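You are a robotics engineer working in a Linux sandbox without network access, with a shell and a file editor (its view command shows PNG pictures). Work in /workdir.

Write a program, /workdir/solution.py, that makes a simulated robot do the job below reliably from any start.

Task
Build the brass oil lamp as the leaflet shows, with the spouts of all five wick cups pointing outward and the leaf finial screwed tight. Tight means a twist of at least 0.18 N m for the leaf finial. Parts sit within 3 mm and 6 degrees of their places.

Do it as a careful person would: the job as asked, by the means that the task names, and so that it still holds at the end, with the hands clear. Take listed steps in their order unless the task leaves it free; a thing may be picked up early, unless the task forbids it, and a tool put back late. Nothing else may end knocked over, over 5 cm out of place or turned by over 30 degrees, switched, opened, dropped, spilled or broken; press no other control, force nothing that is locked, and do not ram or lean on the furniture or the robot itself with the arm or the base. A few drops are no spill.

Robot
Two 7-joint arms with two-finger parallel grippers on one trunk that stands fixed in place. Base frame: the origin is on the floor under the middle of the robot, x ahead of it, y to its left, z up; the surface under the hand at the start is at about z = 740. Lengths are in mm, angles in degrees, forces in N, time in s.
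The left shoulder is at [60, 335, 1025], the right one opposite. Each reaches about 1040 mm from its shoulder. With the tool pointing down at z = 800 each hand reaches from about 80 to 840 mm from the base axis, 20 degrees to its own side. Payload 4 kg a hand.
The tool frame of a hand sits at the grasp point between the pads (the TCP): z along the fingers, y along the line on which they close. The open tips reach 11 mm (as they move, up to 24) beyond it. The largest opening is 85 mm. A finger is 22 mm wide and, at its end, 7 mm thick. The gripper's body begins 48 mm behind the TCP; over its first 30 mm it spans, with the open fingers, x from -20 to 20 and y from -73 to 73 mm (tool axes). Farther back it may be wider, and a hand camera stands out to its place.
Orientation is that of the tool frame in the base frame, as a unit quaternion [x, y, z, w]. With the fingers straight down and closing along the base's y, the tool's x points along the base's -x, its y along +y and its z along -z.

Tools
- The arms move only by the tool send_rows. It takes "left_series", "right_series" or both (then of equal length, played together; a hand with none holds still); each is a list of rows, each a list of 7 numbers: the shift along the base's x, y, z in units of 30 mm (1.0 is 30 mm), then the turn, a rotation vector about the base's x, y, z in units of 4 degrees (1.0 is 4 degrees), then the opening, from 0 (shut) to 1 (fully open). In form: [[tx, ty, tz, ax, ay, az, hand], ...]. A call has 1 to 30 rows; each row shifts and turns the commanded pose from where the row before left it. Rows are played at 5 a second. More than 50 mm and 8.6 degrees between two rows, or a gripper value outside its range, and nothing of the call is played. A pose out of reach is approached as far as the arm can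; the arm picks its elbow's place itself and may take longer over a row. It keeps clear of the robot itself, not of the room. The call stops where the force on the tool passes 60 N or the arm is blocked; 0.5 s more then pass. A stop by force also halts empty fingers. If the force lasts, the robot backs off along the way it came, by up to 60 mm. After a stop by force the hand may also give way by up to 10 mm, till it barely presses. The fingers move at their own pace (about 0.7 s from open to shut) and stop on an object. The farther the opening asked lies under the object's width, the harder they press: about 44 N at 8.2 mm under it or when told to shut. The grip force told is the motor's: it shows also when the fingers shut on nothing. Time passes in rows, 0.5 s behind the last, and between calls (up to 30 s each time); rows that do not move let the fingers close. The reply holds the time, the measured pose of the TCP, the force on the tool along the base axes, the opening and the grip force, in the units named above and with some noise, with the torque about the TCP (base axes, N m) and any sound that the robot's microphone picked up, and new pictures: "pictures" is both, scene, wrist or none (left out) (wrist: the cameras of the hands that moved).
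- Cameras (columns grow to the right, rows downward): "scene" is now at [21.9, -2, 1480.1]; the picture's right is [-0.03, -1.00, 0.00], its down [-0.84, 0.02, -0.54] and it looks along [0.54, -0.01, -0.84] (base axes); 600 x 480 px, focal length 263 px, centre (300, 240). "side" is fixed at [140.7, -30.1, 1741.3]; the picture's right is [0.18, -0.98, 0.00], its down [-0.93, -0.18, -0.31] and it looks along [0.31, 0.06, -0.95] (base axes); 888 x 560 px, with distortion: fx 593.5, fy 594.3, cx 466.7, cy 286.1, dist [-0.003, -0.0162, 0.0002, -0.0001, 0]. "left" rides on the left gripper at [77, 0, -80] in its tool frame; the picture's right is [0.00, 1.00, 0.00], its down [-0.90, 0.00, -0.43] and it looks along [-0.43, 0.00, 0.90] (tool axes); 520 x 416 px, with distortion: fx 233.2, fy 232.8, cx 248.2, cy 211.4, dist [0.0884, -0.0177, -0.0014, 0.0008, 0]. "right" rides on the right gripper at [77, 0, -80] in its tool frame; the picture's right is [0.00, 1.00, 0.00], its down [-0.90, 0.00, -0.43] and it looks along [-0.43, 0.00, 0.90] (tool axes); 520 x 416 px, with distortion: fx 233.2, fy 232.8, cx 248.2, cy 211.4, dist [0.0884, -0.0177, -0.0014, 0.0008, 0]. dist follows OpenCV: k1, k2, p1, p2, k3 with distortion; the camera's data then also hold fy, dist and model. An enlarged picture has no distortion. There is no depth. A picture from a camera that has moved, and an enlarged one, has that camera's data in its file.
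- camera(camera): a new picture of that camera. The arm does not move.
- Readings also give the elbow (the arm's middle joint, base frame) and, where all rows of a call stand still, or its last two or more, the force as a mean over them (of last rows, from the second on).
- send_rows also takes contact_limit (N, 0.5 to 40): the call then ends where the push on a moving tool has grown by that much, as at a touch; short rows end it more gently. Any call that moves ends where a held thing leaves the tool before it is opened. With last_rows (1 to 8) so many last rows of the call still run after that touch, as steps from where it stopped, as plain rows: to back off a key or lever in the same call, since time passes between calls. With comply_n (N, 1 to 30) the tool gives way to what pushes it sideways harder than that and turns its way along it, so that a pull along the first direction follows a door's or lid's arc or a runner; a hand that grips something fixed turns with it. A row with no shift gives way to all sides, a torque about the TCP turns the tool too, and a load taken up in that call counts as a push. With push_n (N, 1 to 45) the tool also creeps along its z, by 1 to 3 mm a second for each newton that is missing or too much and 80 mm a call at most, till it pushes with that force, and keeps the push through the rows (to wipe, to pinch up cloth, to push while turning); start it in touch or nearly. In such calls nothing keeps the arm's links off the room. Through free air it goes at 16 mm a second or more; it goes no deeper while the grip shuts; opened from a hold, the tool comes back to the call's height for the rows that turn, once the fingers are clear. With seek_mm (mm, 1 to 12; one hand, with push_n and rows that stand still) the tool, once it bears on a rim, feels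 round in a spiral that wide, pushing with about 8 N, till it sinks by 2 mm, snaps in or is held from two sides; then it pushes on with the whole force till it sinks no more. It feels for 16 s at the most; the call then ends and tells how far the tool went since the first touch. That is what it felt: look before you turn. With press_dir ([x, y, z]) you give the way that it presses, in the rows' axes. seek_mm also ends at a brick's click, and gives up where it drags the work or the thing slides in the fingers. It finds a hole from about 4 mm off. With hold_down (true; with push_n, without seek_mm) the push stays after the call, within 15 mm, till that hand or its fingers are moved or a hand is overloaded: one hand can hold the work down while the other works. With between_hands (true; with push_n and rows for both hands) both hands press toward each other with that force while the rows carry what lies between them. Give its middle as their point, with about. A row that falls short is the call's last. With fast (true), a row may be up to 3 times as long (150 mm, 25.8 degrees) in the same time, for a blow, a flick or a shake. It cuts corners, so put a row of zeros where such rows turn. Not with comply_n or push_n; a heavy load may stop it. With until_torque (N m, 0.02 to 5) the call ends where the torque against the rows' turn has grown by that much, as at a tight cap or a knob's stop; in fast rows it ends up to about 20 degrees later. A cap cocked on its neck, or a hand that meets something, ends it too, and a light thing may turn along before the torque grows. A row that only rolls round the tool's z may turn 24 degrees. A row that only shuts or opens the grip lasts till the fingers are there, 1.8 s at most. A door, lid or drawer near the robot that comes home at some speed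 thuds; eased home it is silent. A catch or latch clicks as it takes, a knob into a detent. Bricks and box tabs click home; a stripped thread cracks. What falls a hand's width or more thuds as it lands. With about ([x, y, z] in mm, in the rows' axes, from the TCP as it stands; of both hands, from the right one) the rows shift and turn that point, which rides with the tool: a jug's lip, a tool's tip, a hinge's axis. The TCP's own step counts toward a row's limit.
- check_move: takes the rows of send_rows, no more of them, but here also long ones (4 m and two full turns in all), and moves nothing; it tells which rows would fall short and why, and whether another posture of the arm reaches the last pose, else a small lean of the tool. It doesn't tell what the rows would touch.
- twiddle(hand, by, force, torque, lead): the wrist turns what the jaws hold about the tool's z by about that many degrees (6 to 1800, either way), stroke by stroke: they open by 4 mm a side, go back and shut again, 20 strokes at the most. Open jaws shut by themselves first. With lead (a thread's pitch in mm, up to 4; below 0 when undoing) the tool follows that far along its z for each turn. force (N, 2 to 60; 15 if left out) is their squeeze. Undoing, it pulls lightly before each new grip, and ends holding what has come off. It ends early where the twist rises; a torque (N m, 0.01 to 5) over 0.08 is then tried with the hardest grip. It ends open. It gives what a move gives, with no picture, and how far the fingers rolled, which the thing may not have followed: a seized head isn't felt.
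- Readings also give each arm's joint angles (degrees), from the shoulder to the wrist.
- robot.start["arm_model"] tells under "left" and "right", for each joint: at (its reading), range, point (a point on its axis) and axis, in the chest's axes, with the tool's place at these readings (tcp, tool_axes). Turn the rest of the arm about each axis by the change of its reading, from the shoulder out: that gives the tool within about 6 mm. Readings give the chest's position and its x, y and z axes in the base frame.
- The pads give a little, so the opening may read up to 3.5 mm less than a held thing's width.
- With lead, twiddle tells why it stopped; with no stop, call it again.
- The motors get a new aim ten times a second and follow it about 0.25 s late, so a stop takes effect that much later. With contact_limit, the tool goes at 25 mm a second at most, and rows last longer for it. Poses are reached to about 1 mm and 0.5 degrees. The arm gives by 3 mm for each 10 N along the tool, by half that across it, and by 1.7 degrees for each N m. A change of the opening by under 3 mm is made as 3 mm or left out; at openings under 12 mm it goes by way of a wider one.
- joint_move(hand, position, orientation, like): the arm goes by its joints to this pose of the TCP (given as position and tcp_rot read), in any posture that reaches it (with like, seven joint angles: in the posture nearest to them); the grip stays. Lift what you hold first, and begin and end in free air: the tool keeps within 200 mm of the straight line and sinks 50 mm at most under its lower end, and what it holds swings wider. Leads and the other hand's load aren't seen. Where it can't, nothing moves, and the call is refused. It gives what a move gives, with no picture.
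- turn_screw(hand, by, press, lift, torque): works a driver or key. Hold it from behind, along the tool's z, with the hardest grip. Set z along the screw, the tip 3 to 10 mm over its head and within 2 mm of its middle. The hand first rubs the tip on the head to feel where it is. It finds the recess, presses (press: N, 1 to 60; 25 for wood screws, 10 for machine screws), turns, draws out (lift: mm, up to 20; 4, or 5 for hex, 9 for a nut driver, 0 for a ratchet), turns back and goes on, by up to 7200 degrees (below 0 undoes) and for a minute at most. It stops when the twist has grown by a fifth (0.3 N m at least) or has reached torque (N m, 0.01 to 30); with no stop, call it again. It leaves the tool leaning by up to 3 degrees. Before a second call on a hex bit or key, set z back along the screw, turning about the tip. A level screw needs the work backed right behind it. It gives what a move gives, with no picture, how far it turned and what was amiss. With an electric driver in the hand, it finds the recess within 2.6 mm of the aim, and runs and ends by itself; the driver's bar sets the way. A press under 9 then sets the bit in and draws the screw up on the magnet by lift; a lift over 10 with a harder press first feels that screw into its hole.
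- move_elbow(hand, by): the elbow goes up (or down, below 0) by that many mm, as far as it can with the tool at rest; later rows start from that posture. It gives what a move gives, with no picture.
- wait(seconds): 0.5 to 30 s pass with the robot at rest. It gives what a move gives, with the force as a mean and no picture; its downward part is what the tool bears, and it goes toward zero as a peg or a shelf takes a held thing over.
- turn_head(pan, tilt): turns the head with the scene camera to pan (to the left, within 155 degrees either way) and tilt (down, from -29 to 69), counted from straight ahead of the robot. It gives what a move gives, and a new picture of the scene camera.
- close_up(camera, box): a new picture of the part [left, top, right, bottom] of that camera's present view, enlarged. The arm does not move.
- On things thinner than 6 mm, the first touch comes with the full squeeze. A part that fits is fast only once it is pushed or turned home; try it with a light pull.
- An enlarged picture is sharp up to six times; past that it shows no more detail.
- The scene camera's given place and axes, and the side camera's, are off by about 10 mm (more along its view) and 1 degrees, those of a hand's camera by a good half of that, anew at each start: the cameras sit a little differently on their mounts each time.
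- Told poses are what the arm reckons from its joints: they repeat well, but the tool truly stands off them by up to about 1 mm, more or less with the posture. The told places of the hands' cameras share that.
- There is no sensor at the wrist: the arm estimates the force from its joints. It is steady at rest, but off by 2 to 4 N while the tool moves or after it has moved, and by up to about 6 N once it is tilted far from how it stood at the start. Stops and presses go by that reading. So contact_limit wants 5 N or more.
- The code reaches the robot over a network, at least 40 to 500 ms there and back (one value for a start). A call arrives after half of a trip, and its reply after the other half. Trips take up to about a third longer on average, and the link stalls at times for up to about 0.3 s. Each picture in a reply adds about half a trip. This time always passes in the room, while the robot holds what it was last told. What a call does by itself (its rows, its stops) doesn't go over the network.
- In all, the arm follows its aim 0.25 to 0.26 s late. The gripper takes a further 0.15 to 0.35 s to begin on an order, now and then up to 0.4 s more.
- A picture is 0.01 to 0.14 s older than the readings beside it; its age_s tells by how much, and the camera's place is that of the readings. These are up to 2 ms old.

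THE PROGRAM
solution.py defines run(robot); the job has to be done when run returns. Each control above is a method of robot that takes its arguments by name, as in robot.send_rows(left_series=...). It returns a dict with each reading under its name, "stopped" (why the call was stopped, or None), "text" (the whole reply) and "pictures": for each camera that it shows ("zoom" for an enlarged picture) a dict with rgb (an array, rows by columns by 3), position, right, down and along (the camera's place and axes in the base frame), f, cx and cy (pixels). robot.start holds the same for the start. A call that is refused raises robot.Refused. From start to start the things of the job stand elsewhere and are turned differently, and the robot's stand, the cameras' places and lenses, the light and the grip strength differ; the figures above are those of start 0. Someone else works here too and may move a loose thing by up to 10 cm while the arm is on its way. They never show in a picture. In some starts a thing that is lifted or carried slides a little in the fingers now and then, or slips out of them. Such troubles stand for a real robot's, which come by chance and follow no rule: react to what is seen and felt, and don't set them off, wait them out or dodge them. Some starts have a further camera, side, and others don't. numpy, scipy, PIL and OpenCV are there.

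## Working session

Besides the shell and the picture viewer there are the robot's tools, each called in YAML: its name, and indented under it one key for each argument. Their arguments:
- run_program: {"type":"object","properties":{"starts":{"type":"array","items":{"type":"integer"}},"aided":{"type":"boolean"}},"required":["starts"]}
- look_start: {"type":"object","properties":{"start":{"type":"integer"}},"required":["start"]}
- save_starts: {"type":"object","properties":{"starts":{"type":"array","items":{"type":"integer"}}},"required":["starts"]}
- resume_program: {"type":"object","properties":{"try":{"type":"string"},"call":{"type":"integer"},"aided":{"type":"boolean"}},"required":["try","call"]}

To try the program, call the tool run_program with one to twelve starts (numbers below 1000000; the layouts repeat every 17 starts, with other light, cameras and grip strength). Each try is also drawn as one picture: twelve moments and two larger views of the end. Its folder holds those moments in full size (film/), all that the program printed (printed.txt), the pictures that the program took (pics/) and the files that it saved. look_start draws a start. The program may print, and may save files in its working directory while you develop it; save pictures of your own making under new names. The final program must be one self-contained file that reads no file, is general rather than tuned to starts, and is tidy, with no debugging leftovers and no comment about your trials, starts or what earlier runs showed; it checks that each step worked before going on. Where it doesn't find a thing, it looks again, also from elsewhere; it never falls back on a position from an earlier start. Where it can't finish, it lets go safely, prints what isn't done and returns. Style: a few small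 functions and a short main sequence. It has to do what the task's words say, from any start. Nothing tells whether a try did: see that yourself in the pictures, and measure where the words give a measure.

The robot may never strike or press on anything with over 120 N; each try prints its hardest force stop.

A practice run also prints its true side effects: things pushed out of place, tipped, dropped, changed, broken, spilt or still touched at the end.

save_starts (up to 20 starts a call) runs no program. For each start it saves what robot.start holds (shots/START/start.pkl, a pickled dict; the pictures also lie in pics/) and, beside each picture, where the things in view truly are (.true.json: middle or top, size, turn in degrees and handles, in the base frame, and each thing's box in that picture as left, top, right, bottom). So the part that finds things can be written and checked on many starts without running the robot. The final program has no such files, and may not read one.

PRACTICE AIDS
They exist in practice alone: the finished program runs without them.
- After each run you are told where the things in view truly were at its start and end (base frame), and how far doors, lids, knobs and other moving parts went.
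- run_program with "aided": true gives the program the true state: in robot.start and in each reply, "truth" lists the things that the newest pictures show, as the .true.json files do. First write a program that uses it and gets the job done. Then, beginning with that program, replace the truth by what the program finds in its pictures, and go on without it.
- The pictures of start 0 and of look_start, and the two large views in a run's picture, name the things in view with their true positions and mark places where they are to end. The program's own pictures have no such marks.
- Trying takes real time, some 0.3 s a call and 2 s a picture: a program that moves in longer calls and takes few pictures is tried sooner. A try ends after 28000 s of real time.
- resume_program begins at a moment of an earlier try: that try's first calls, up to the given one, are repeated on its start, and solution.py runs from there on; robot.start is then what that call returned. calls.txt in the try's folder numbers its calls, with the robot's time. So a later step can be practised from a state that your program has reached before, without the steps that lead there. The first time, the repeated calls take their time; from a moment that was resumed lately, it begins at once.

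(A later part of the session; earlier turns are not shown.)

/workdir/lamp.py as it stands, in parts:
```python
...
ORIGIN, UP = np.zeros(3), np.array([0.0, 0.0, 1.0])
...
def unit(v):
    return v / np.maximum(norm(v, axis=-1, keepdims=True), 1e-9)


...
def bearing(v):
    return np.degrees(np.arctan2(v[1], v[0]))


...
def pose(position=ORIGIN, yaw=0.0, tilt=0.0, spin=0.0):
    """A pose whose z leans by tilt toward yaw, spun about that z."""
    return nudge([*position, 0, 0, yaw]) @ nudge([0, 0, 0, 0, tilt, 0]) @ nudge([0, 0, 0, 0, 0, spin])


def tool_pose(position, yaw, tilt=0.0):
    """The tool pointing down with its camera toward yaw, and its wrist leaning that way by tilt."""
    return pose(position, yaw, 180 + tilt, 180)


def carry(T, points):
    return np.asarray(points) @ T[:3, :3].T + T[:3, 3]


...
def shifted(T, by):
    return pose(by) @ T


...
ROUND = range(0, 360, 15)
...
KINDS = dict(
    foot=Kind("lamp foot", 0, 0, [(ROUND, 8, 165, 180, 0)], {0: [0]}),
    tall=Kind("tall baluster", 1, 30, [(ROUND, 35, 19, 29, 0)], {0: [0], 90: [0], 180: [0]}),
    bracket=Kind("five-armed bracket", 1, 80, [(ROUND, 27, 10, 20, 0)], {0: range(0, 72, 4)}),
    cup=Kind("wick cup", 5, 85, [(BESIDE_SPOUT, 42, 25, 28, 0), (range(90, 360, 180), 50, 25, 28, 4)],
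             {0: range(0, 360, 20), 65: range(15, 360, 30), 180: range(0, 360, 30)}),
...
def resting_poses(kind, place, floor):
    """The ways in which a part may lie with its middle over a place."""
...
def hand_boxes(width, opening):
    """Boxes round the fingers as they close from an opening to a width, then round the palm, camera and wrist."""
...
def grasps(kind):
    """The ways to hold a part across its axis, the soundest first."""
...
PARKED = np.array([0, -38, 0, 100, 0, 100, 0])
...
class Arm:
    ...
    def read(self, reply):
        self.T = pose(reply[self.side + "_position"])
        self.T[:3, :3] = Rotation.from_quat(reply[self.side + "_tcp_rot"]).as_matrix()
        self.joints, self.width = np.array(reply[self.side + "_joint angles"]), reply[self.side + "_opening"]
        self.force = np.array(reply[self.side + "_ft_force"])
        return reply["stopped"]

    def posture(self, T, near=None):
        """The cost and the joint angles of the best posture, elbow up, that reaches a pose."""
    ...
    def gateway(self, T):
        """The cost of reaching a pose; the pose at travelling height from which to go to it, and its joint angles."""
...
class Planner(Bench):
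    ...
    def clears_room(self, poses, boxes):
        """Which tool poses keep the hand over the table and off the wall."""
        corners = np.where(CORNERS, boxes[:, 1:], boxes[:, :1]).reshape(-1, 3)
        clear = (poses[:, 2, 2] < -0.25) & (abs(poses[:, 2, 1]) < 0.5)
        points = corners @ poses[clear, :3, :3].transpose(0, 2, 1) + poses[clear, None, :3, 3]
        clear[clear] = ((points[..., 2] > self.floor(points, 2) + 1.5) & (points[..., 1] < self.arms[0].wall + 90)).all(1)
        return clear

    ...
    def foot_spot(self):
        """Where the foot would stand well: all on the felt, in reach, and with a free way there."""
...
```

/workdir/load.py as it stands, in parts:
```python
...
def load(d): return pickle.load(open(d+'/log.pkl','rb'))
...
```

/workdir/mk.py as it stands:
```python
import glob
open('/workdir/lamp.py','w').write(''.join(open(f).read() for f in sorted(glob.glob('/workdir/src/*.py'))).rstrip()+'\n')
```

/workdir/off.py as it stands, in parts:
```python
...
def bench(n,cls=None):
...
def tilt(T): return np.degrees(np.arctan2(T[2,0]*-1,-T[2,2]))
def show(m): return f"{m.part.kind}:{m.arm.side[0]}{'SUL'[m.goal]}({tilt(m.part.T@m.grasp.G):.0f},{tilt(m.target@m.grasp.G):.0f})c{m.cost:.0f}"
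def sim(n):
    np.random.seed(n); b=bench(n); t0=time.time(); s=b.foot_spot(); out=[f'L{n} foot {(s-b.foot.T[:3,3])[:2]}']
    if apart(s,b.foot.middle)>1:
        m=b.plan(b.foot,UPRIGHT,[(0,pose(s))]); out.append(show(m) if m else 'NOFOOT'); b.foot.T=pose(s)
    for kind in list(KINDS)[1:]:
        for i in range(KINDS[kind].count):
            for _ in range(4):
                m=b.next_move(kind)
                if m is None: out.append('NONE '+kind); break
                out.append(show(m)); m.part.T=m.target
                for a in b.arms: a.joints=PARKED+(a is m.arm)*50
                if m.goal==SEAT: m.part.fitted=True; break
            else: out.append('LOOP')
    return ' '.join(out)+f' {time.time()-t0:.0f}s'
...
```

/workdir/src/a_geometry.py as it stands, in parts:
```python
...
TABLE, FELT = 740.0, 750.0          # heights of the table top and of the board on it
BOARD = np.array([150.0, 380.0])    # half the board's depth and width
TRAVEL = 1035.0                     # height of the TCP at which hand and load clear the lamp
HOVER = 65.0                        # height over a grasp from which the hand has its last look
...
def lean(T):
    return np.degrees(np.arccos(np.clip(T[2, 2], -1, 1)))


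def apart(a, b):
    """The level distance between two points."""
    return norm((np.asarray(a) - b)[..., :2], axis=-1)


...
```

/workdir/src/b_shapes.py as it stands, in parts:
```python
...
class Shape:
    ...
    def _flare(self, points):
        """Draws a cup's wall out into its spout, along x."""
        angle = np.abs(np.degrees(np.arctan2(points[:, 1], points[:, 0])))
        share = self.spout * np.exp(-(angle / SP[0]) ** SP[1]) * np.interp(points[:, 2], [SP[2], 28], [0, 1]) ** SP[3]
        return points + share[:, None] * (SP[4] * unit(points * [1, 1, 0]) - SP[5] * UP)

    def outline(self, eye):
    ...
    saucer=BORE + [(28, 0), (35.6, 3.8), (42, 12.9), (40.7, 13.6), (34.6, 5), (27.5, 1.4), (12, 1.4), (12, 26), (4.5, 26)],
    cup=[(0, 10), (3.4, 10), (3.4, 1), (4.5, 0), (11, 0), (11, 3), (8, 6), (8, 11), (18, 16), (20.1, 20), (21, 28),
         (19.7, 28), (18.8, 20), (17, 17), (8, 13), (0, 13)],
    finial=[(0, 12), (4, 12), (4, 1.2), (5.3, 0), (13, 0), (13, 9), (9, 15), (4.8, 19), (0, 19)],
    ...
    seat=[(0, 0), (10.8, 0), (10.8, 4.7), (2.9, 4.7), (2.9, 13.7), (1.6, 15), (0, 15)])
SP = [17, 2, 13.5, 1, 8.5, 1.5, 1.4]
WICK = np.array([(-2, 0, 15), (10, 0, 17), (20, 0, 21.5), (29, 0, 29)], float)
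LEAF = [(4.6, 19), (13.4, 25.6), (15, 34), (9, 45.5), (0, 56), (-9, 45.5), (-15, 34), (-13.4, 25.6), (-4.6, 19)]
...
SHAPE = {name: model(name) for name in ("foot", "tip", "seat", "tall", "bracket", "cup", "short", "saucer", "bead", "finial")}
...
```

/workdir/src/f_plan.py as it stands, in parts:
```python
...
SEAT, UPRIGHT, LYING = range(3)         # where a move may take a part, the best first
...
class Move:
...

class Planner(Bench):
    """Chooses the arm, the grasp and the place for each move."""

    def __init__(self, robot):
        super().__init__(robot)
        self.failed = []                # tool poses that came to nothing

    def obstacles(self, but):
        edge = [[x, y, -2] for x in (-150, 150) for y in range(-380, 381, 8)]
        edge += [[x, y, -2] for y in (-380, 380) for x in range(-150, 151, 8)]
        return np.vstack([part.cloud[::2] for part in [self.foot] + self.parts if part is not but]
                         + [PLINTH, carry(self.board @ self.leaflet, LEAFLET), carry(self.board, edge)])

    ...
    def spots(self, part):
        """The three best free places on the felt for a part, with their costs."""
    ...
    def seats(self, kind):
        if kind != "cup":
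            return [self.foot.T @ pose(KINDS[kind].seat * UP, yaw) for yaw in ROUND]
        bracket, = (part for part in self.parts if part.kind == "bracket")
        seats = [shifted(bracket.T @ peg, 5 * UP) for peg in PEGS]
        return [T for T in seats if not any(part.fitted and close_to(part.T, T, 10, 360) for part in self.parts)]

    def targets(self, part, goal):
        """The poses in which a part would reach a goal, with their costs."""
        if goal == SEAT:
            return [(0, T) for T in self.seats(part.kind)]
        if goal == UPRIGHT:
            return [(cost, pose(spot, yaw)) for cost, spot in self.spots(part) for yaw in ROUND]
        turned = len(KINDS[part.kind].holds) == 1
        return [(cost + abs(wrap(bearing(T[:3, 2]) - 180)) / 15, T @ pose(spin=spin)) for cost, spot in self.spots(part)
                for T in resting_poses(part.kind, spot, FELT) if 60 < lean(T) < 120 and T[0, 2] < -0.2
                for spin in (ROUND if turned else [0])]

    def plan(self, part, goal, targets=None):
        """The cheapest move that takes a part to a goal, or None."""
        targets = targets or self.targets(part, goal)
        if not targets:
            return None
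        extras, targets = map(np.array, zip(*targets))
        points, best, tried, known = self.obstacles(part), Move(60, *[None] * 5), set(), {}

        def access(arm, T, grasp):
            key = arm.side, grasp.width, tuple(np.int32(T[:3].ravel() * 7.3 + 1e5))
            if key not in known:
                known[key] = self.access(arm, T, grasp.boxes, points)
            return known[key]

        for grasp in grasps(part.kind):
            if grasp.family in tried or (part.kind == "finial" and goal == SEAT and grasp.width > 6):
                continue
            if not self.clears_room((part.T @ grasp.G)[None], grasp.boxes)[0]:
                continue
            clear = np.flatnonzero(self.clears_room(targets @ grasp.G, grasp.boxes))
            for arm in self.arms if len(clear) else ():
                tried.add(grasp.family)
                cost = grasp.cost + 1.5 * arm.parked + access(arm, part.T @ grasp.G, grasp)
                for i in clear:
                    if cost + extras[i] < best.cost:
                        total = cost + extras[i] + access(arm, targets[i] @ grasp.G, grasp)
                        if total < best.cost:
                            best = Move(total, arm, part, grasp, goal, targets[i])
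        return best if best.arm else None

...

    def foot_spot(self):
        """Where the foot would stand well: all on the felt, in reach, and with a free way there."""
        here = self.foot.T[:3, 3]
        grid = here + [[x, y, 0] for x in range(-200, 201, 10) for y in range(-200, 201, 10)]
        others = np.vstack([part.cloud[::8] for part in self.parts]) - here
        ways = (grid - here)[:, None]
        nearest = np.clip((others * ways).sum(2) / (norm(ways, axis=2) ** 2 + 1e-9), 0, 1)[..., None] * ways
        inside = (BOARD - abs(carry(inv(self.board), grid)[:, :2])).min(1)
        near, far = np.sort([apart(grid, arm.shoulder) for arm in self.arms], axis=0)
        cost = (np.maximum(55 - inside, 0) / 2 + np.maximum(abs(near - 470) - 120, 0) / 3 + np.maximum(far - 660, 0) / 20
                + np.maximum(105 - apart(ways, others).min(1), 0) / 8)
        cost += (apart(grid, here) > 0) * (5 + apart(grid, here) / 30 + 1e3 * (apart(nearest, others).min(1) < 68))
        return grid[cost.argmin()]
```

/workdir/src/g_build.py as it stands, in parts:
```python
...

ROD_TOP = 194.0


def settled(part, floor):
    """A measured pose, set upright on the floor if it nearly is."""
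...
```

View /workdir/pics/ov.png

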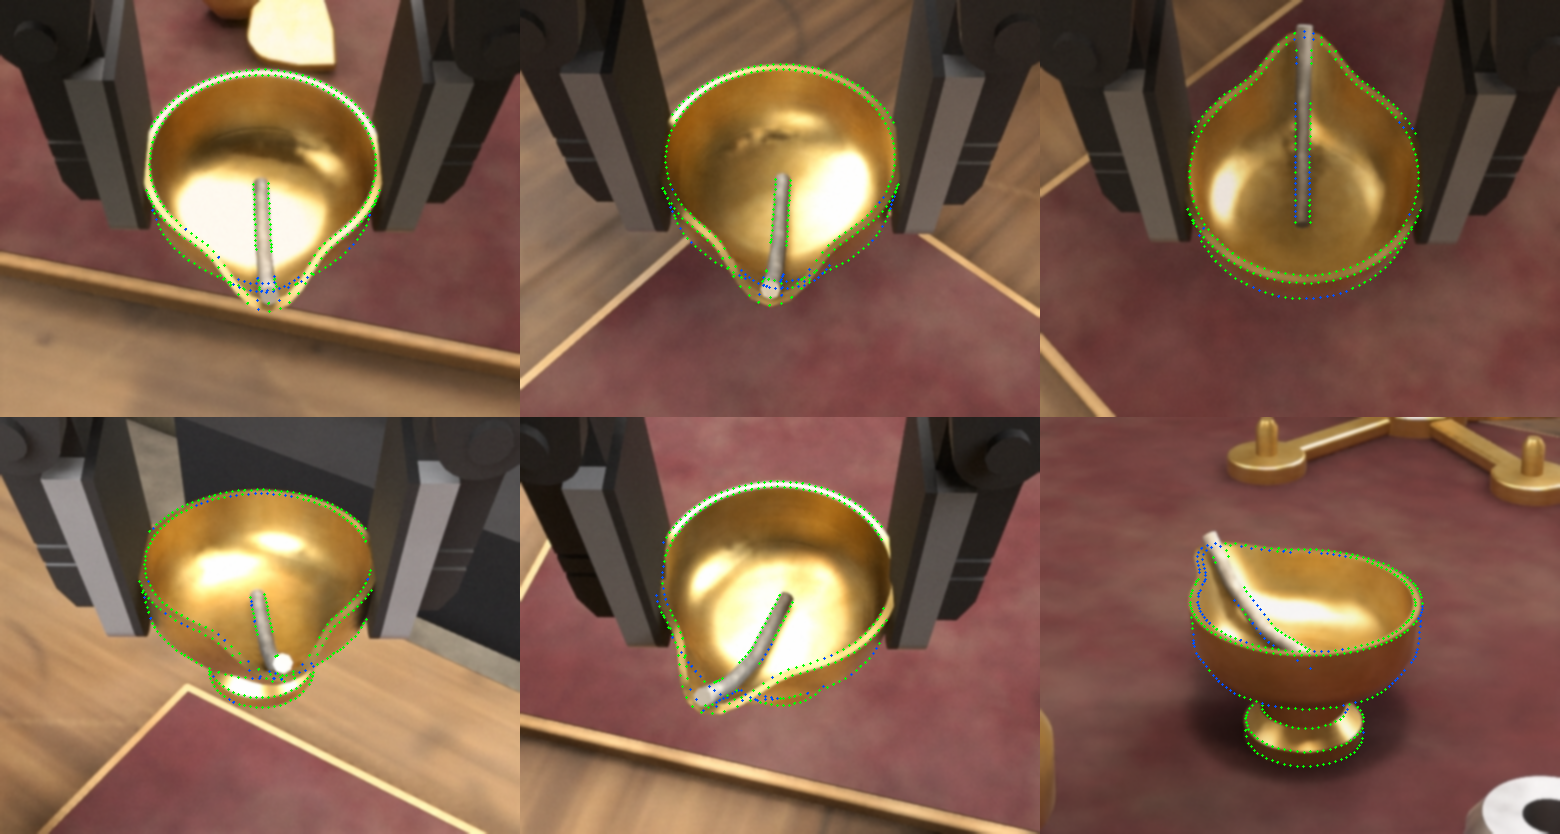

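```bash
cd /workdir; python3 - <<'E'
s=open('src/b_shapes.py').read()
s=s.replace('''        share = self.spout * np.exp(-(angle / SP[0]) ** SP[1]) * np.interp(points[:, 2], [SP[2], 28], [0, 1]) ** SP[3]
        return points + share[:, None] * (SP[4] * unit(points * [1, 1, 0]) - SP[5] * UP)
''','''        grow = 9 * np.exp(-(bearing(points.T) / 17) ** 2) * np.interp(points[:, 2], [15, 28], [0, 1]) ** 1.7
        return points + self.spout * grow[:, None] * unit(points * [1, 1, 0])
''').replace('''        angle = np.abs(np.degrees(np.arctan2(points[:, 1], points[:, 0])))
''','').replace('SP[6]','1.4').replace('''SP = [17, 2, 13.5, 1, 8.5, 1.5, 1.4]
WICK = np.array([(-2, 0, 15), (10, 0, 17), (20, 0, 21.5), (29, 0, 29)], float)''','''WICK = np.array([(-4, 0, 16), (10, 0, 16.3), (20, 0, 21.2), (27.5, 0, 29)])''').replace('(20.1, 20)','(20.5, 20)').replace('(18.8, 20)','(19.2, 20)')
open('src/b_shapes.py','w').write(s)
E
python3 mk.py; cat > t3.py <<'E'
from off import *
np.set_printoptions(precision=1,suppress=True,linewidth=160)
for kind in ('finial','bead'):
    gs=grasps(kind); fam={}
    for g in gs:
        if g.family[0] in (0,90): fam.setdefault((g.width,g.family[1]),[]).append(round(g.cost,1))
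    print(kind,{k:(len(v),min(v)) for k,v in sorted(fam.items())})
b=bench(12); p=[p for p in b.parts if p.kind=='finial'][0]
for kind,leans in (('finial',(0,92,102)),('bead',(0,90,180)),('tall',(0,90)),('short',(0,92))):
  for l in leans:
    T=pose([450,0,0],0,l,90 if kind=='finial' else 0); T=shifted(T,UP*(750-carry(T,SHAPE[kind].cloud)[:,2].min()))
    ok={}
    for g in grasps(kind):
        if g.family[0]%90==0 and b.clears_room((T@g.G)[None],g.boxes)[0] and abs((T@g.G)[2,1])<.1: ok.setdefault((g.family[1]),round(g.cost))
    print(kind,l,{int(k):v for k,v in sorted(ok.items())})
E
python3 t3.py
```

```text
finial {(5, 0): (18, np.float64(0.3)), (30, np.int64(-135)): (15, np.float64(5.0)), (30, np.int64(-124)): (15, np.float64(5.0)), (30, np.int64(-114)): (15, np.float64(5.0)), (30, np.int64(-102)): (15, np.float64(5.0)), (30, np.int64(-90)): (15, np.float64(5.0)), (30, np.int64(-80)): (15, np.float64(5.0)), (30, np.int64(-68)): (15, np.float64(5.0)), (30, np.int64(-57)): (15, np.float64(5.0)), (30, np.int64(-45)): (15, np.float64(5.0)), (30, np.int64(-33)): (15, np.float64(5.0)), (30, np.int64(-24)): (15, np.float64(5.0)), (30, np.int64(-12)): (15, np.float64(5.0)), (30, np.int64(0)): (15, np.float64(5.0)), (30, np.int64(12)): (15, np.float64(5.0)), (30, np.int64(24)): (15, np.float64(5.0)), (30, np.int64(33)): (15, np.float64(5.0)), (30, np.int64(45)): (15, np.float64(5.0)), (30, np.int64(57)): (15, np.float64(5.0)), (30, np.int64(68)): (15, np.float64(5.0)), (30, np.int64(80)): (15, np.float64(5.0)), (30, np.int64(90)): (15, np.float64(5.0)), (30, np.int64(102)): (15, np.float64(5.0)), (30, np.int64(114)): (15, np.float64(5.0)), (30, np.int64(124)): (15, np.float64(5.0)), (30, np.int64(135)): (15, np.float64(5.0))}
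bead {(27, np.int64(-135)): (30, np.float64(0.0)), (27, np.int64(-124)): (30, np.float64(0.0)), (27, np.int64(-114)): (30, np.float64(0.0)), (27, np.int64(-102)): (30, np.float64(0.0)), (27, np.int64(-90)): (30, np.float64(0.0)), (27, np.int64(-80)): (30, np.float64(0.0)), (27, np.int64(-68)): (30, np.float64(0.0)), (27, np.int64(-57)): (30, np.float64(0.0)), (27, np.int64(-45)): (30, np.float64(0.0)), (27, np.int64(-33)): (30, np.float64(0.0)), (27, np.int64(-24)): (30, np.float64(0.0)), (27, np.int64(-12)): (30, np.float64(0.0)), (27, np.int64(0)): (30, np.float64(0.0)), (27, np.int64(12)): (30, np.float64(0.0)), (27, np.int64(24)): (30, np.float64(0.0)), (27, np.int64(33)): (30, np.float64(0.0)), (27, np.int64(45)): (30, np.float64(0.0)), (27, np.int64(57)): (30, np.float64(0.0)), (27, np.int64(68)): (30, np.float64(0.0)), (27, np.int64(80)): (30, np.float64(0.0)), (27, np.int64(90)): (30, np.float64(0.0)), (27, np.int64(102)): (30, np.float64(0.0)), (27, np.int64(114)): (30, np.float64(0.0)), (27, np.int64(124)): (30, np.float64(0.0)), (27, np.int64(135)): (30, np.float64(0.0))}
finial 0 {-68: 5, -57: 5, -45: 5, -33: 5, -24: 5, -12: 5, 0: 0, 12: 5, 24: 5, 33: 5, 45: 5}
finial 92 {-135: 8, -124: 7, -114: 5, -102: 5, -90: 5, -80: 5, -68: 6, -57: 7, -45: 8, 24: 7, 33: 7, 45: 8, 57: 7, 68: 6, 80: 5, 90: 5, 102: 5, 114: 5, 124: 7, 135: 8}
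finial 102 {-135: 13, -124: 13, -114: 10, -102: 6, -90: 9, -80: 12, -68: 13, -57: 13, 33: 13, 45: 13, 57: 13, 68: 13, 80: 12, 90: 9, 102: 6, 114: 10, 124: 13, 135: 13}
bead 0 {-68: 7, -57: 6, -45: 7, -33: 7, -24: 7, -12: 4, 0: 3, 12: 4, 24: 7, 33: 7, 45: 7}
bead 90 {-135: 2, -124: 2, -114: 0, -102: 0, -90: 0, -80: 0, -68: 0, -57: 0, -45: 3, 24: 2, 33: 3, 45: 2, 57: 0, 68: 0, 80: 0, 90: 0, 102: 0, 114: 0, 124: 2, 135: 3}
bead 180 {-135: 7, 114: 6, 124: 7, 135: 7}
tall 0 {-68: 0, -57: 0, -45: 0, -33: 0, -24: 0, -12: 0, 0: 0, 12: 0, 24: 0, 33: 0, 45: 0}
tall 90 {-135: 0, -124: 0, -114: 0, -102: 0, -90: 0, -80: 0, -68: 0, -57: 0, -45: 0, 24: 0, 33: 0, 45: 0, 57: 0, 68: 0, 80: 0, 90: 0, 102: 0, 114: 0, 124: 0, 135: 0}
short 0 {-68: 0, -57: 0, -45: 0, -33: 0, -24: 0, -12: 0, 0: 0, 12: 0, 24: 0, 33: 0, 45: 0}
short 92 {-135: 3, -124: 0, -114: 0, -102: 0, -90: 0, -80: 0, -68: 0, -57: 0, 24: 2, 33: 3, 45: 3, 57: 0, 68: 0, 80: 0, 90: 0, 102: 0, 114: 0, 124: 0, 135: 3}
```

```bash
cd /workdir; cat > t3.py <<'E'
from off import *
b=bench(12); arm=b.arms[1]
print('right arm; cost by yaw of camera side 0..345; . = no posture, g = no gateway')
for x,y in ((350,-250),(350,0),(450,-100),(550,-250),(550,50),(650,-100)):
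    for t in (33,45,-45,-57,-68):
        row=''
        for yaw in range(0,360,15):
            T=tool_pose([x,y,775],yaw,t); c=arm.posture(T)[0]; g=arm.gateway(T)[0]
            row+='  .' if c==np.inf else '  g' if g==np.inf else f'{g:3.0f}'
        print(f'{x} {y:5d} {t:4d}',row)
E
python3 t3.py; python3 - <<'E'
import pickle
s=pickle.load(open('/workdir/shots/12/start.pkl','rb'))
print([(j['range']) for j in s['arm_model']['right']['joints']] if 'joints' in s['arm_model']['right'] else s['arm_model']['right'])
E
```

```text
right arm; cost by yaw of camera side 0..345; . = no posture, g = no gateway
350  -250   33   1  1  1  0  0  0  0  0  3  7  .  .  .  .  .  .  .  .  4  0  0  0  0  0
350  -250   45   2  2  2  2  1  0  0  0  1  6  .  .  .  .  .  .  .  7  2  0  0  0  1  2
350  -250  -45   .  .  .  .  .  g  4  2  2  2  3  4  5  6  5  4  3  2  2  4  9  g  .  .
350  -250  -57   .  .  .  .  .  g  3  2  2  3  4  5  6  7  6  6  5  3  2  6  g  g  .  .
350  -250  -68   .  .  .  .  .  6  4  3  3  4  6  6  8 10  8  6  6  4  4  6  g  .  .  .
350     0   33   1  2  2  2  2  2  6 10  . 10  6  6  7  6 11  .  .  8  1  0  0  0  0  0
350     0   45   3  3  4  5  5  3 10  .  .  .  .  .  .  .  .  .  . 11  3  0  0  0  0  1
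350     0  -45   .  .  .  .  . 11  8  5  1  0  0  1  4  4  7 10  8  5 10  .  .  .  .  .
350     0  -57   .  .  .  .  .  .  g  8  2  1  1  2  6 10  .  .  .  .  .  .  .  .  .  .
350     0  -68   .  .  .  .  .  .  g  7  3  2  1  5 13  .  .  .  .  .  .  .  .  .  .  .
450  -100   33   2  2  2  2  2  2  1  0  0  0  0  0  4 11  . 13  5  0  0  0  0  0  1  2
450  -100   45   4  5  6  6  3  3  2  0  0  0  0  0  8  .  .  .  9  1  0  0  0  0  2  3
450  -100  -45   8  .  .  .  9  8  2  0  0  0  2  4  5  8 11  9  4  3  2  0  0  0  2  8
450  -100  -57   g  .  .  .  .  g  5  2  0  1  3  8  .  .  .  .  .  9  3  1  3  3  8  .
450  -100  -68   g  .  .  .  g  g  5  2  1  1  8  .  .  .  .  .  .  .  9  4  8  6  .  g
550  -250   33   2  2  2  2  2  1  0  0  0  0  0  4 11 14  7  1  0  0  0  0  0  2  3  2
550  -250   45   .  .  .  7  3  2  0  0  0  0  0  .  .  .  .  4  0  0  0  0  2  3  5  9
550  -250  -45   .  .  .  5  3  0  0  0  2  3  5  9  .  .  .  7  3  2  0  0  0  1  4  .
550  -250  -57   .  .  .  g  9  2  0  0  3  9  .  .  .  .  .  . 11  4  1  0  1  5  g  .
550  -250  -68   .  .  .  g 12  3  0  1  6  .  .  .  .  .  .  .  .  9  1  0  2  8  g  .
550    50   33   .  .  .  .  .  .  .  2  2  0  0  0  0  2  3  3  2  0  0  0  0  2  2  .
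550    50   45   .  .  .  .  .  .  .  .  3  2  3  0  0  8  .  .  9  0  0  0  0  2  .  .
550    50  -45   0  8  .  .  9  0  0  0  0  2  .  .  .  .  .  .  .  .  .  .  3  2  3  0
550    50  -57   2  .  .  .  .  3  0  0  0  4  .  .  .  .  .  .  .  .  .  .  4  8  9  4
550    50  -68   6  .  .  .  .  7  1  0  0  .  .  .  .  .  .  .  .  .  .  .  .  .  .  8
650  -100   33   .  .  .  .  .  .  3  1  0  0  0  0  2  3  3  2  0  0  0  0  1  5  .  .
650  -100   45   .  .  .  .  .  .  .  2  0  0  0  0  8  .  .  7  0  0  0  0  2  .  .  .
650  -100  -45   8  .  .  7  0  0  0  0  2  .  .  .  .  .  .  .  .  .  .  2  0  0  0  0
650  -100  -57   .  .  .  .  1  0  0  0  6  .  .  .  .  .  .  .  .  .  .  4  0  0  0  2
650  -100  -68   .  .  .  .  6  0  0  0  .  .  .  .  .  .  .  .  .  .  .  .  0  0  0  6
{'at': [-17.36, 30.37, -52.61, 83.67, 24.2, 77.93, 143.57], 'range': [[-175.0, 175.0], [-126.0, 126.0], [-175.0, 175.0], [2.0, 145.0], [-175.0, 175.0], [-117.0, 117.0], [-175.0, 175.0]], 'point': [[60.0, -330.0, -128.4], [58.4, -335.1, 0.0], [158.0, -373.0, 181.5], [256.5, -399.7, 365.6], [417.3, -273.5, 324.4], [500.4, -211.7, 302.2], [500.1, -211.5, 134.7]], 'axis': [[0.0, 0.0, 1.0], [0.2984, 0.9544, 0.0], [-0.4825, 0.1509, -0.8628], [-0.473, 0.7842, 0.4016], [-0.7859, -0.5816, 0.21], [-0.5947, 0.804, 0.0009], [0.0012, -0.0003, 1.0]], 'slides': [False, False, False, False, False, False, False], 'tcp': [500.0, -211.5, -7.3], 'tool_axes': [[-1.0, -0.0011, 0.0012], [-0.0011, 1.0, 0.0003], [-0.0012, 0.0003, -1.0]]}
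```

```bash
cd /workdir; python3 - <<'E'
s=open('src/f_plan.py').read()
a=s.index('    def targets(self'); b=s.index('    def foot_spot')
s=s[:a]+'''    def targets(self, part, goal):
        """The poses in which a part would reach a goal, with their costs; lying, it must be easy to stand up."""
        if goal == SEAT:
            return [(0, T) for T in self.seats(part.kind)]
        if goal == UPRIGHT:
            return [(cost, pose(spot, yaw)) for cost, spot in self.spots(part) for yaw in ROUND]
        found, points = [], self.obstacles(part)
        for cost, spot in self.spots(part):
            for T in (T for T in resting_poses(part.kind, spot, FELT) if 85 < lean(T) < 95):
                tool = tool_pose(spot + 30 * UP, bearing(T[:3, 2]), 33)
                later = min(self.access(arm, tool, hand_boxes(30, 44), points) for arm in self.arms)
                found += [(cost + later, T @ pose(spin=spin)) for spin in ([0, 180] if part.kind == "finial" else ROUND)]
        return found

    def plan(self, part, goal, targets=None, held=None):
        """The cheapest move that takes a part to a goal, or None; held names the arm and the grasp that have it."""
        targets = targets or self.targets(part, goal)
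        if not targets:
            return None
        extras, targets = map(np.array, zip(*targets))
        points, best, tried, known = self.obstacles(part), Move(60, *[None] * 5), set(), {}

        def access(arm, T, grasp):
            key = arm.side, grasp.width, tuple(np.int32(T[:3].ravel() * 7.3 + 1e5))
            if key not in known:
                known[key] = self.access(arm, T, grasp.boxes, points)
            return known[key]

        for grasp in held[1:] if held else grasps(part.kind):
            if grasp.family in tried or (part.kind == "finial" and goal == SEAT and grasp.width > 6):
                continue
            if not (held or self.clears_room((part.T @ grasp.G)[None], grasp.boxes)[0]):
                continue
            clear = np.flatnonzero(self.clears_room(targets @ grasp.G, grasp.boxes))
            for arm in (held[:1] if held else self.arms) if len(clear) else ():
                tried.add(grasp.family)
                cost = 0 if held else grasp.cost + 1.5 * arm.parked + access(arm, part.T @ grasp.G, grasp)
                for i in clear[cost + extras[clear] < best.cost]:
                    total = cost + extras[i] + access(arm, targets[i] @ grasp.G, grasp)
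                    if total < best.cost and goal == SEAT:
                        total += arm.gateway(sighting_pose(part.kind, targets[i], grasp.G))[0] / 2
                    if total < best.cost:
                        best = Move(total, arm, part, grasp, goal, targets[i])
        return best if best.arm else None

    def first_plan(self, options, held=None):
        return next(filter(None, (self.plan(part, goal, held=held) for part, goal in options)), None)

    def loose(self):
        return sorted((part for part in self.parts if not part.fitted), key=lambda part: apart(part.middle, self.foot.middle))

    def tidying_move(self):
        """A move that stands a lying part up, or takes one from where the lamp's arms will overhang it."""
        lying = [part for part in self.loose() if lean(part.T) > 45]
        near = [part for part in self.loose() if KINDS[part.kind].seat > 80 and apart(part.middle, self.foot.middle) < 135]
        return self.first_plan([*product(dict.fromkeys(near + lying), [UPRIGHT]), *product(lying, [LYING])])

    def next_move(self, kind):
        """A move toward seating a part of a kind: its own if it has one, else one that takes a neighbour away."""
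        wanted = [part for part in self.loose() if part.kind == kind]
        near = [part for part in self.loose() if part.kind != kind and any(apart(part.cloud, w.middle).min() < 90 for w in wanted)]
        return self.first_plan([*product(wanted, [SEAT]), *product(wanted, (UPRIGHT, LYING)), *product(near, [UPRIGHT])])

'''+s[b:]
s=s.replace('''class Planner(Bench):''','''def at_entry(kind, seat):
    """A part's pose straight over its seat, where it meets the rod or its peg."""
    return shifted(seat, UP * (10 if kind == "cup" else ROD_TOP - KINDS[kind].seat))


def sighting_pose(kind, seat, G):
    """The tool's pose from which its camera sees the held part, and past it the rod's tip or the peg."""
    T = at_entry(kind, seat) @ G
    return shifted(T, 55 * UP - (kind != "cup") * 40 * unit(T[:3, 0] * [1, 1, 0]))


class Planner(Bench):''')
s=s.replace('''        bracket, = (part for part in self.parts if part.kind == "bracket")''','''        bracket, = (part for part in self.parts if part.kind == "bracket" and part.fitted)''')
s='\n\n'+s.lstrip('\n')
open('src/f_plan.py','w').write(s)
s=open('src/a_geometry.py').read()
s=s.replace('''TRAVEL = 1035.0 ''','''ROD_TOP = 194.0                     # height of the lamp's foot with its rod
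TRAVEL = 1035.0 ''')
open('src/a_geometry.py','w').write(s)
s=open('src/g_build.py').read().replace('ROD_TOP = 194.0\n\n\n','')
open('src/g_build.py','w').write(s)
s=open('off.py').read()
a=s.index('    for kind in list(KINDS)[1:]:')
s=s[:a]+'''    for _ in range(12):
        m=b.tidying_move()
        if not m: break
        out.append(show(m)); m.part.T=m.target
        for a in b.arms: a.joints=PARKED+(a is m.arm)*50
    out.append('|')
'''+s[a:]
s=s.replace("{m.part.kind}:","{m.part.kind[:3]}{lean(m.part.T):.0f}:")
open('off.py','w').write(s)
E
python3 mk.py; time python3 off.py
```

```text
{'foot': 8352, 'tall': 8664, 'bracket': 2033, 'cup': 7500, 'short': 8344, 'saucer': 4074, 'bead': 9000, 'finial': 786} 15.182567358016968
L0 foot [30. 60.] foo0:lU(-0,-0)c2 bea0:lU(-0,-0)c11 cup0:lU(-0,-0)c9 cup0:rU(-0,-0)c9 fin103:rU(35,-68)c36 sho92:lL(-10,-10)c18 sho92:rU(24,-68)c21 | tal0:rS(33,33)c8 bra0:rS(33,33)c14 cup0:lS(-0,-0)c2 cup0:rS(-0,-0)c2 cup0:rS(-0,-0)c4 cup0:lS(-0,-0)c2 cup0:rS(-0,-0)c6 sho0:rS(33,33)c6 sau0:rS(-0,-0)c5 bea0:lS(-0,-0)c14 fin0:rS(-0,-0)c3 32s
L1 foot [ 30. -20.] foo0:lU(-0,-0)c2 cup65:rU(19,-45)c36 fin101:rL(1,10)c19 fin92:rU(35,-57)c24 | tal0:rS(33,33)c8 bra0:rS(33,33)c13 cup0:rS(-0,-0)c2 cup0:rS(-12,-12)c3 cup0:rS(-0,-0)c1 cup0:lS(-0,-0)c6 NONE cup sho0:rS(33,33)c8 sau0:rS(-0,-0)c4 bea35:lS(-10,-45)c22 fin0:lS(-0,-0)c1 27s
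L2 foot [ 50. -10.] foo0:lU(-0,-0)c2 fin91:lU(-46,45)c32 sho92:lU(24,-68)c19 | tal0:lS(33,33)c7 bra0:lS(33,33)c14 cup0:lS(-12,-12)c3 cup0:lS(-0,-0)c6 cup0:lS(-0,-0)c2 cup0:rS(-0,-0)c4 cup0:lS(-0,-0)c5 sho0:lS(33,33)c6 sau0:lS(-0,-0)c2 NONE bead fin0:lS(-0,-0)c1 27s
L3 foot [0. 0.] bea0:lU(-12,-12)c10 | tal0:lS(33,33)c8 bra0:lS(33,33)c11 cup0:rS(-0,-0)c4 cup0:lS(-0,-0)c2 cup0:rS(-12,-12)c11 cup0:lS(-0,-0)c8 cup0:lS(-0,-0)c6 sho0:lS(33,33)c6 sau0:lS(-0,-0)c4 bea0:lS(-0,-0)c12 NONE finial 30s
L4 foot [0. 0.] sho0:lU(-12,-12)c7 cup65:rU(-4,-68)c17 tal90:lL(12,12)c19 tal90:lU(-45,45)c18 | tal0:lS(33,33)c8 bra0:lS(33,33)c12 cup0:lS(-0,-0)c2 cup0:lS(-0,-0)c2 cup0:rS(-0,-0)c2 cup0:lS(-0,-0)c3 cup0:rS(-0,-0)c5 sho0:rS(33,33)c6 sau0:rS(-12,-12)c6 bea0:lS(-0,-0)c14 NONE finial 33s
L5 foot [0. 0.] cup65:lU(8,-57)c25 fin102:rU(-57,45)c37 | tal0:lS(33,33)c9 bra0:lS(33,33)c11 cup0:lS(-0,-0)c1 cup0:lS(-0,-0)c2 cup0:rS(-0,-0)c3 cup0:rS(-0,-0)c3 cup0:lS(-0,-0)c4 sho0:lS(33,33)c7 sau16:lS(8,-0)c6 bea0:lS(-0,-0)c13 fin0:lS(-0,-0)c1 22s
L6 foot [50.  0.] foo0:lU(-0,-0)c2 tal90:lL(-0,-0)c17 tal90:rU(33,-57)c16 | tal0:rS(33,33)c8 bra0:lS(33,33)c13 cup0:lS(-0,-0)c1 cup0:lS(-0,-0)c3 cup0:lS(-12,-12)c4 cup0:rS(-0,-0)c3 cup0:lS(-0,-0)c7 sho0:lS(33,33)c7 sau0:rS(-0,-0)c7 bea0:lS(-0,-0)c14 NONE finial 29s
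L7 foot [0. 0.] tal90:rU(-57,33)c13 fin102:rL(0,10)c19 fin92:lU(-59,33)c21 | tal0:lS(33,33)c8 bra0:lS(33,33)c12 cup0:lS(-0,-0)c1 cup0:lS(-12,-12)c4 cup0:lS(-0,-0)c1 cup0:lS(-0,-0)c3 cup0:rS(-0,-0)c6 sho0:rS(33,33)c7 sau22:rS(9,-12)c7 bea36:lS(2,-33)c33 fin0:lS(-0,-0)c1 22s
L8 foot [-120.   60.] foo0:lU(-12,-12)c4 cup0:lU(-0,-0)c10 cup65:rU(-65,-0)c21 fin103:rU(-70,33)c33 | tal0:lS(33,33)c9 bra0:lS(33,33)c13 cup0:rS(-0,-0)c3 cup0:lS(-0,-0)c2 cup0:rS(-0,-0)c4 cup0:lS(-0,-0)c2 cup0:rS(-0,-0)c5 sho0:rS(33,33)c7 sau0:lS(-0,-0)c4 bea0:lS(-0,-0)c15 fin0:lS(-0,-0)c1 26s
L9 foot [ 70. -90.] foo0:lU(-0,-0)c3 bea0:lU(-0,-0)c6 tal90:lU(22,-68)c18 fin102:rU(34,-68)c38 sho92:lL(-10,-10)c15 sho92:rU(24,-68)c19 | tal0:rS(33,33)c7 bra0:lS(33,33)c14 cup0:lS(-0,-0)c2 cup0:lS(24,24)c5 cup0:rS(-0,-0)c3 cup0:rS(-0,-0)c6 cup0:lS(-24,-24)c22 sho0:lS(33,33)c7 sau0:lS(-0,-0)c4 bea0:lS(-0,-0)c12 fin0:lS(-0,-0)c2 29s
L10 foot [0. 0.] cup65:rU(-41,24)c33 cup65:rU(-63,-0)c15 sho92:lU(35,-57)c21 | tal0:lS(33,33)c8 bra0:lS(33,33)c11 cup0:lS(-0,-0)c1 cup0:lS(-0,-0)c1 cup0:lS(-0,-0)c1 cup0:lS(-0,-0)c1 cup0:rS(-0,-0)c4 sho0:rS(33,33)c6 sau0:lS(-0,-0)c4 bea0:lS(-0,-0)c15 NONE finial 25s
L11 foot [ 50. -70.] foo0:lU(-0,-0)c2 fin101:rU(-68,33)c24 tal90:rU(-45,45)c10 cup65:rU(8,-57)c15 | tal0:rS(33,33)c7 bra0:lS(33,33)c16 cup65:lS(3,68)c28 cup0:lS(-0,-0)c2 cup0:lS(-57,-57)c45 cup0:lS(-0,-0)c1 cup0:rS(-0,-0)c3 sho0:lS(33,33)c8 sau0:lS(-0,-0)c4 bea0:lS(-24,-24)c15 fin0:rS(-0,-0)c4 28s
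L12 foot [0. 0.] sho0:lU(-0,-0)c5 fin103:lL(-1,10)c15 fin92:rU(24,-68)c23 | tal0:rS(33,33)c8 bra0:rS(33,33)c13 cup0:rS(-0,-0)c4 cup0:rS(-0,-0)c1 cup0:lS(-12,-12)c4 cup0:rS(12,12)c5 cup0:rS(-0,-0)c2 sho0:rS(33,33)c6 sau0:rS(-0,-0)c2 bea0:lS(-0,-0)c14 fin0:lS(-0,-0)c1 29s
L13 foot [0. 0.] cup65:rU(8,-57)c14 cup65:rU(-53,12)c20 | tal0:lS(33,33)c8 bra0:lS(33,33)c11 cup0:lS(-0,-0)c2 cup0:lS(-0,-0)c1 cup0:rS(-0,-0)c2 cup0:rS(12,12)c5 cup0:lS(-0,-0)c7 sho0:lS(33,33)c7 sau0:lS(-0,-0)c3 bea0:lS(24,24)c19 NONE finial 28s
L14 foot [0. 0.] cup65:rU(-32,33)c29 | tal0:rS(33,33)c7 bra0:lS(33,33)c17 cup0:lS(-0,-0)c2 cup0:lS(-0,-0)c1 cup0:lS(-0,-0)c1 cup0:rS(-12,-12)c11 cup0:lS(-0,-0)c4 sho0:lS(33,33)c6 sau18:lS(18,-0)c4 bea0:lS(-0,-0)c16 NONE finial 29s
L15 foot [0. 0.] sho92:rU(35,-57)c12 fin103:rU(35,-68)c33 | tal0:rS(33,33)c8 bra0:lS(33,33)c12 cup0:lS(-0,-0)c2 cup0:rS(-68,-68)c26 cup0:rS(-0,-0)c2 cup0:lS(24,24)c8 cup65:rU(-51,12)c18 cup0:rS(-0,-0)c3 sho0:rS(-33,-33)c6 sau0:rS(-0,-0)c3 bea0:lS(-0,-0)c15 fin0:lS(-0,-0)c1 32s
L16 foot [0. 0.] bea0:lU(-0,-0)c6 cup65:lU(8,-57)c15 fin103:rU(35,-68)c31 sho92:rL(10,10)c11 sho92:lU(35,-57)c15 | tal0:lS(33,33)c8 bra0:lS(33,33)c14 cup0:lS(12,12)c5 cup0:lS(-0,-0)c1 cup0:lS(-0,-0)c1 cup0:lS(-0,-0)c2 cup0:lS(-45,-45)c31 sho0:lS(-33,-33)c7 sau0:lS(-0,-0)c4 bea0:lS(-0,-0)c12 fin0:lS(-0,-0)c1 30s
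real	4m23.918s
user	8m5.081s
sys	0m0.954s
```

```bash
cd /workdir
cat > t3.py <<'E'
from off import *
np.set_printoptions(precision=1,suppress=True,linewidth=160)
def why(n,kind,which=0):
    np.random.seed(n); b=bench(n); b.foot.T=pose(b.foot_spot()); p=[p for p in b.parts if p.kind==kind and lean(p.T)>45][which]; pts=b.obstacles(p)
    print('L',n,kind,p.middle,'board',carry(inv(b.board),p.middle),'lean',lean(p.T).round(),'head',bearing(p.T[:3,2]).round(),'x',p.T[:3,0],'foot d',apart(p.middle,b.foot.middle).round(),'near',sorted((round(apart(q.cloud,p.middle).min()),q.kind) for q in b.parts if q is not p)[:2])
    res={}
    for g in grasps(kind):
        T=p.T@g.G
        if g.family not in res and b.clears_room(T[None],g.boxes)[0]: res[g.family]=(round(tilt(T)),round(g.cost),[float(np.round(b.access(a,T,g.boxes,pts))) for a in b.arms],[float(np.round(a.gateway(T)[0])) for a in b.arms])
    print('  ',len(res),sorted([(int(k[0]),int(k[1]),v) for k,v in res.items()],key=lambda x:x[2][1]+min(x[2][2]))[:6])
    print('  spots',[(round(c,1),s[:2].round()) for c,s in b.spots(p)])
for n in (3,4,6,10,13,14): why(n,'finial')
why(2,'bead'); why(1,'cup',0); why(1,'cup',1)
E
python3 t3.py; grep -h -A12 '"leaf finial"' shots/4/pics/000_scene.true.json | tr -d ' \n' | cut -c1-400
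```

```text
L 3 finial [ 354.  -165.   753.2] board [-159.  -286.3    3.2] lean 95.0 head 85.0 x [-1.   0.1 -0. ] foot d 358.0 near [(149, 'cup'), (189, 'cup')]
   0 []
  spots [(np.float64(0.4), array([ 402., -108.])), (np.float64(2.3), array([441., -27.])), (np.float64(2.9), array([ 403., -188.]))]
L 4 finial [ 533.  -318.   751.3] board [  20.1 -392.     1.3] lean 95.0 head 4.0 x [-0.1  1.  -0. ] foot d 392.0 near [(60, 'cup'), (157, 'cup')]
   0 []
  spots [(np.float64(2.6), array([ 421., -143.])), (np.float64(4.6), array([ 502., -132.])), (np.float64(6.7), array([ 536., -196.]))]
L 6 finial [ 586.  -228.   752.7] board [  89.  -376.     2.7] lean 91.0 head 95.0 x [-1.  -0.1 -0. ] foot d 403.0 near [(91, 'saucer'), (92, 'cup')]
   2 [(90, 114, (23, 11, [inf, inf], [inf, 0.0])), (270, -114, (-23, 11, [inf, inf], [inf, 0.0]))]
  spots [(np.float64(4.4), array([447., -82.])), (np.float64(6.0), array([527., -82.])), (np.float64(7.5), array([567., -22.]))]
L 10 finial [ 509.  -244.   752.7] board [  -7.  -377.     2.7] lean 91.0 head 94.0 x [-1.  -0.1 -0. ] foot d 361.0 near [(84, 'cup'), (176, 'cup')]
   2 [(90, 114, (23, 11, [inf, inf], [inf, 0.0])), (270, -114, (-23, 11, [inf, inf], [inf, 0.0]))]
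  spots [(np.float64(2.1), array([466., -77.])), (np.float64(2.9), array([406., -17.])), (np.float64(3.6), array([ 466., -157.]))]
L 13 finial [ 626.  -248.   748.8] board [ 171.  -323.    -1.2] lean 102.0 head 70.0 x [-0.9  0.3 -0. ] foot d 332.0 near [(69, 'cup'), (149, 'saucer')]
   0 []
  spots [(np.float64(2.3), array([345., -15.])), (np.float64(4.2), array([ 445., -175.])), (np.float64(4.6), array([425., -75.]))]
L 14 finial [ 497.  -198.   752.7] board [ -16.5 -372.8    2.7] lean 91.0 head 74.0 x [-1.   0.3 -0. ] foot d 326.0 near [(72, 'cup'), (115, 'cup')]
   0 []
  spots [(np.float64(5.2), array([461., -36.])), (np.float64(7.3), array([ 443., -156.])), (np.float64(7.6), array([561., -74.]))]
L 2 bead [428. 489. 748.] board [-77. 414.  -2.] lean 180.0 head -107.0 x [ 0.3  1.  -0. ] foot d 508.0 near [(51, 'short'), (99, 'cup')]
   21 [(165, 135, (-45, 7, [9.0, 8.0], [3.0, 1.0])), (90, 135, (-45, 7, [14.0, inf], [5.0, inf])), (150, 135, (-45, 7, [16.0, inf], [1.0, inf])), (75, 135, (-45, 7, [17.0, inf], [7.0, inf])), (135, 124, (-56, 7, [inf, inf], [1.0, inf])), (150, 124, (-56, 7, [inf, inf], [2.0, 0.0]))]
  spots [(np.float64(3.9), array([395., 185.])), (np.float64(5.8), array([475., 185.])), (np.float64(8.4), array([535., 225.]))]
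L 1 cup [ 321. -270.  756.] board [-184. -266.    6.] lean 65.0 head 150.0 x [0.6 0.8 0.2] foot d 282.0 near [(141, 'cup'), (161, 'cup')]
   21 [(270, 90, (25, 10, [inf, 3.0], [inf, 0.0])), (270, 102, (37, 10, [inf, 4.0], [inf, 0.0])), (90, -90, (-25, 10, [inf, 6.0], [inf, 3.0])), (270, 80, (15, 10, [inf, 7.0], [inf, 4.0])), (90, -102, (-37, 10, [inf, 7.0], [inf, 3.0])), (90, -114, (-49, 10, [inf, 9.0], [inf, 4.0]))]
  spots [(np.float64(5.1), array([ 395., -254.])), (np.float64(9.3), array([495., 166.])), (np.float64(9.5), array([555., 126.]))]
L 1 cup [ 332. -109.  756.] board [-173. -105.    6.] lean 65.0 head 0.0 x [-0.1  0.9  0.3] foot d 135.0 near [(117, 'short'), (130, 'cup')]
   15 [(270, -57, (7, 11, [15.0, 11.0], [4.0, 0.0])), (270, -45, (19, 11, [15.0, 11.0], [2.0, 0.0])), (90, 57, (-7, 11, [15.0, 14.0], [4.0, 4.0])), (90, 45, (-19, 11, [15.0, 15.0], [2.0, 4.0])), (90, 33, (-31, 11, [16.0, 17.0], [2.0, 5.0])), (90, 24, (-40, 12, [50.0, 21.0], [6.0, 6.0]))]
  spots [(np.float64(7.4), array([ 395., -214.])), (np.float64(8.5), array([495., 166.])), (np.float64(8.8), array([555., 126.]))]
{"time_s":0.0,"things":[{"name":"oillampfoot","centre":[574.0,72.0,847.0],"size":[120.0,120.0,194.0],"yaw":-96.0,"tilt":0,"foot_top_z":[750.0,944.0],"box":[280,210,310,256]},{"name":"tallbaluster","centre":[534.0,507.0,756.0],"size":[35.0,35.0,50.0],"yaw":170.0,"tilt":90,"foot_top_z":[733.0,779.0],"box":[181,240,197,250]},{"name":"five-armedbracket","centre":[658.0,357.0,760.0],"size":[140.0,134.0
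```

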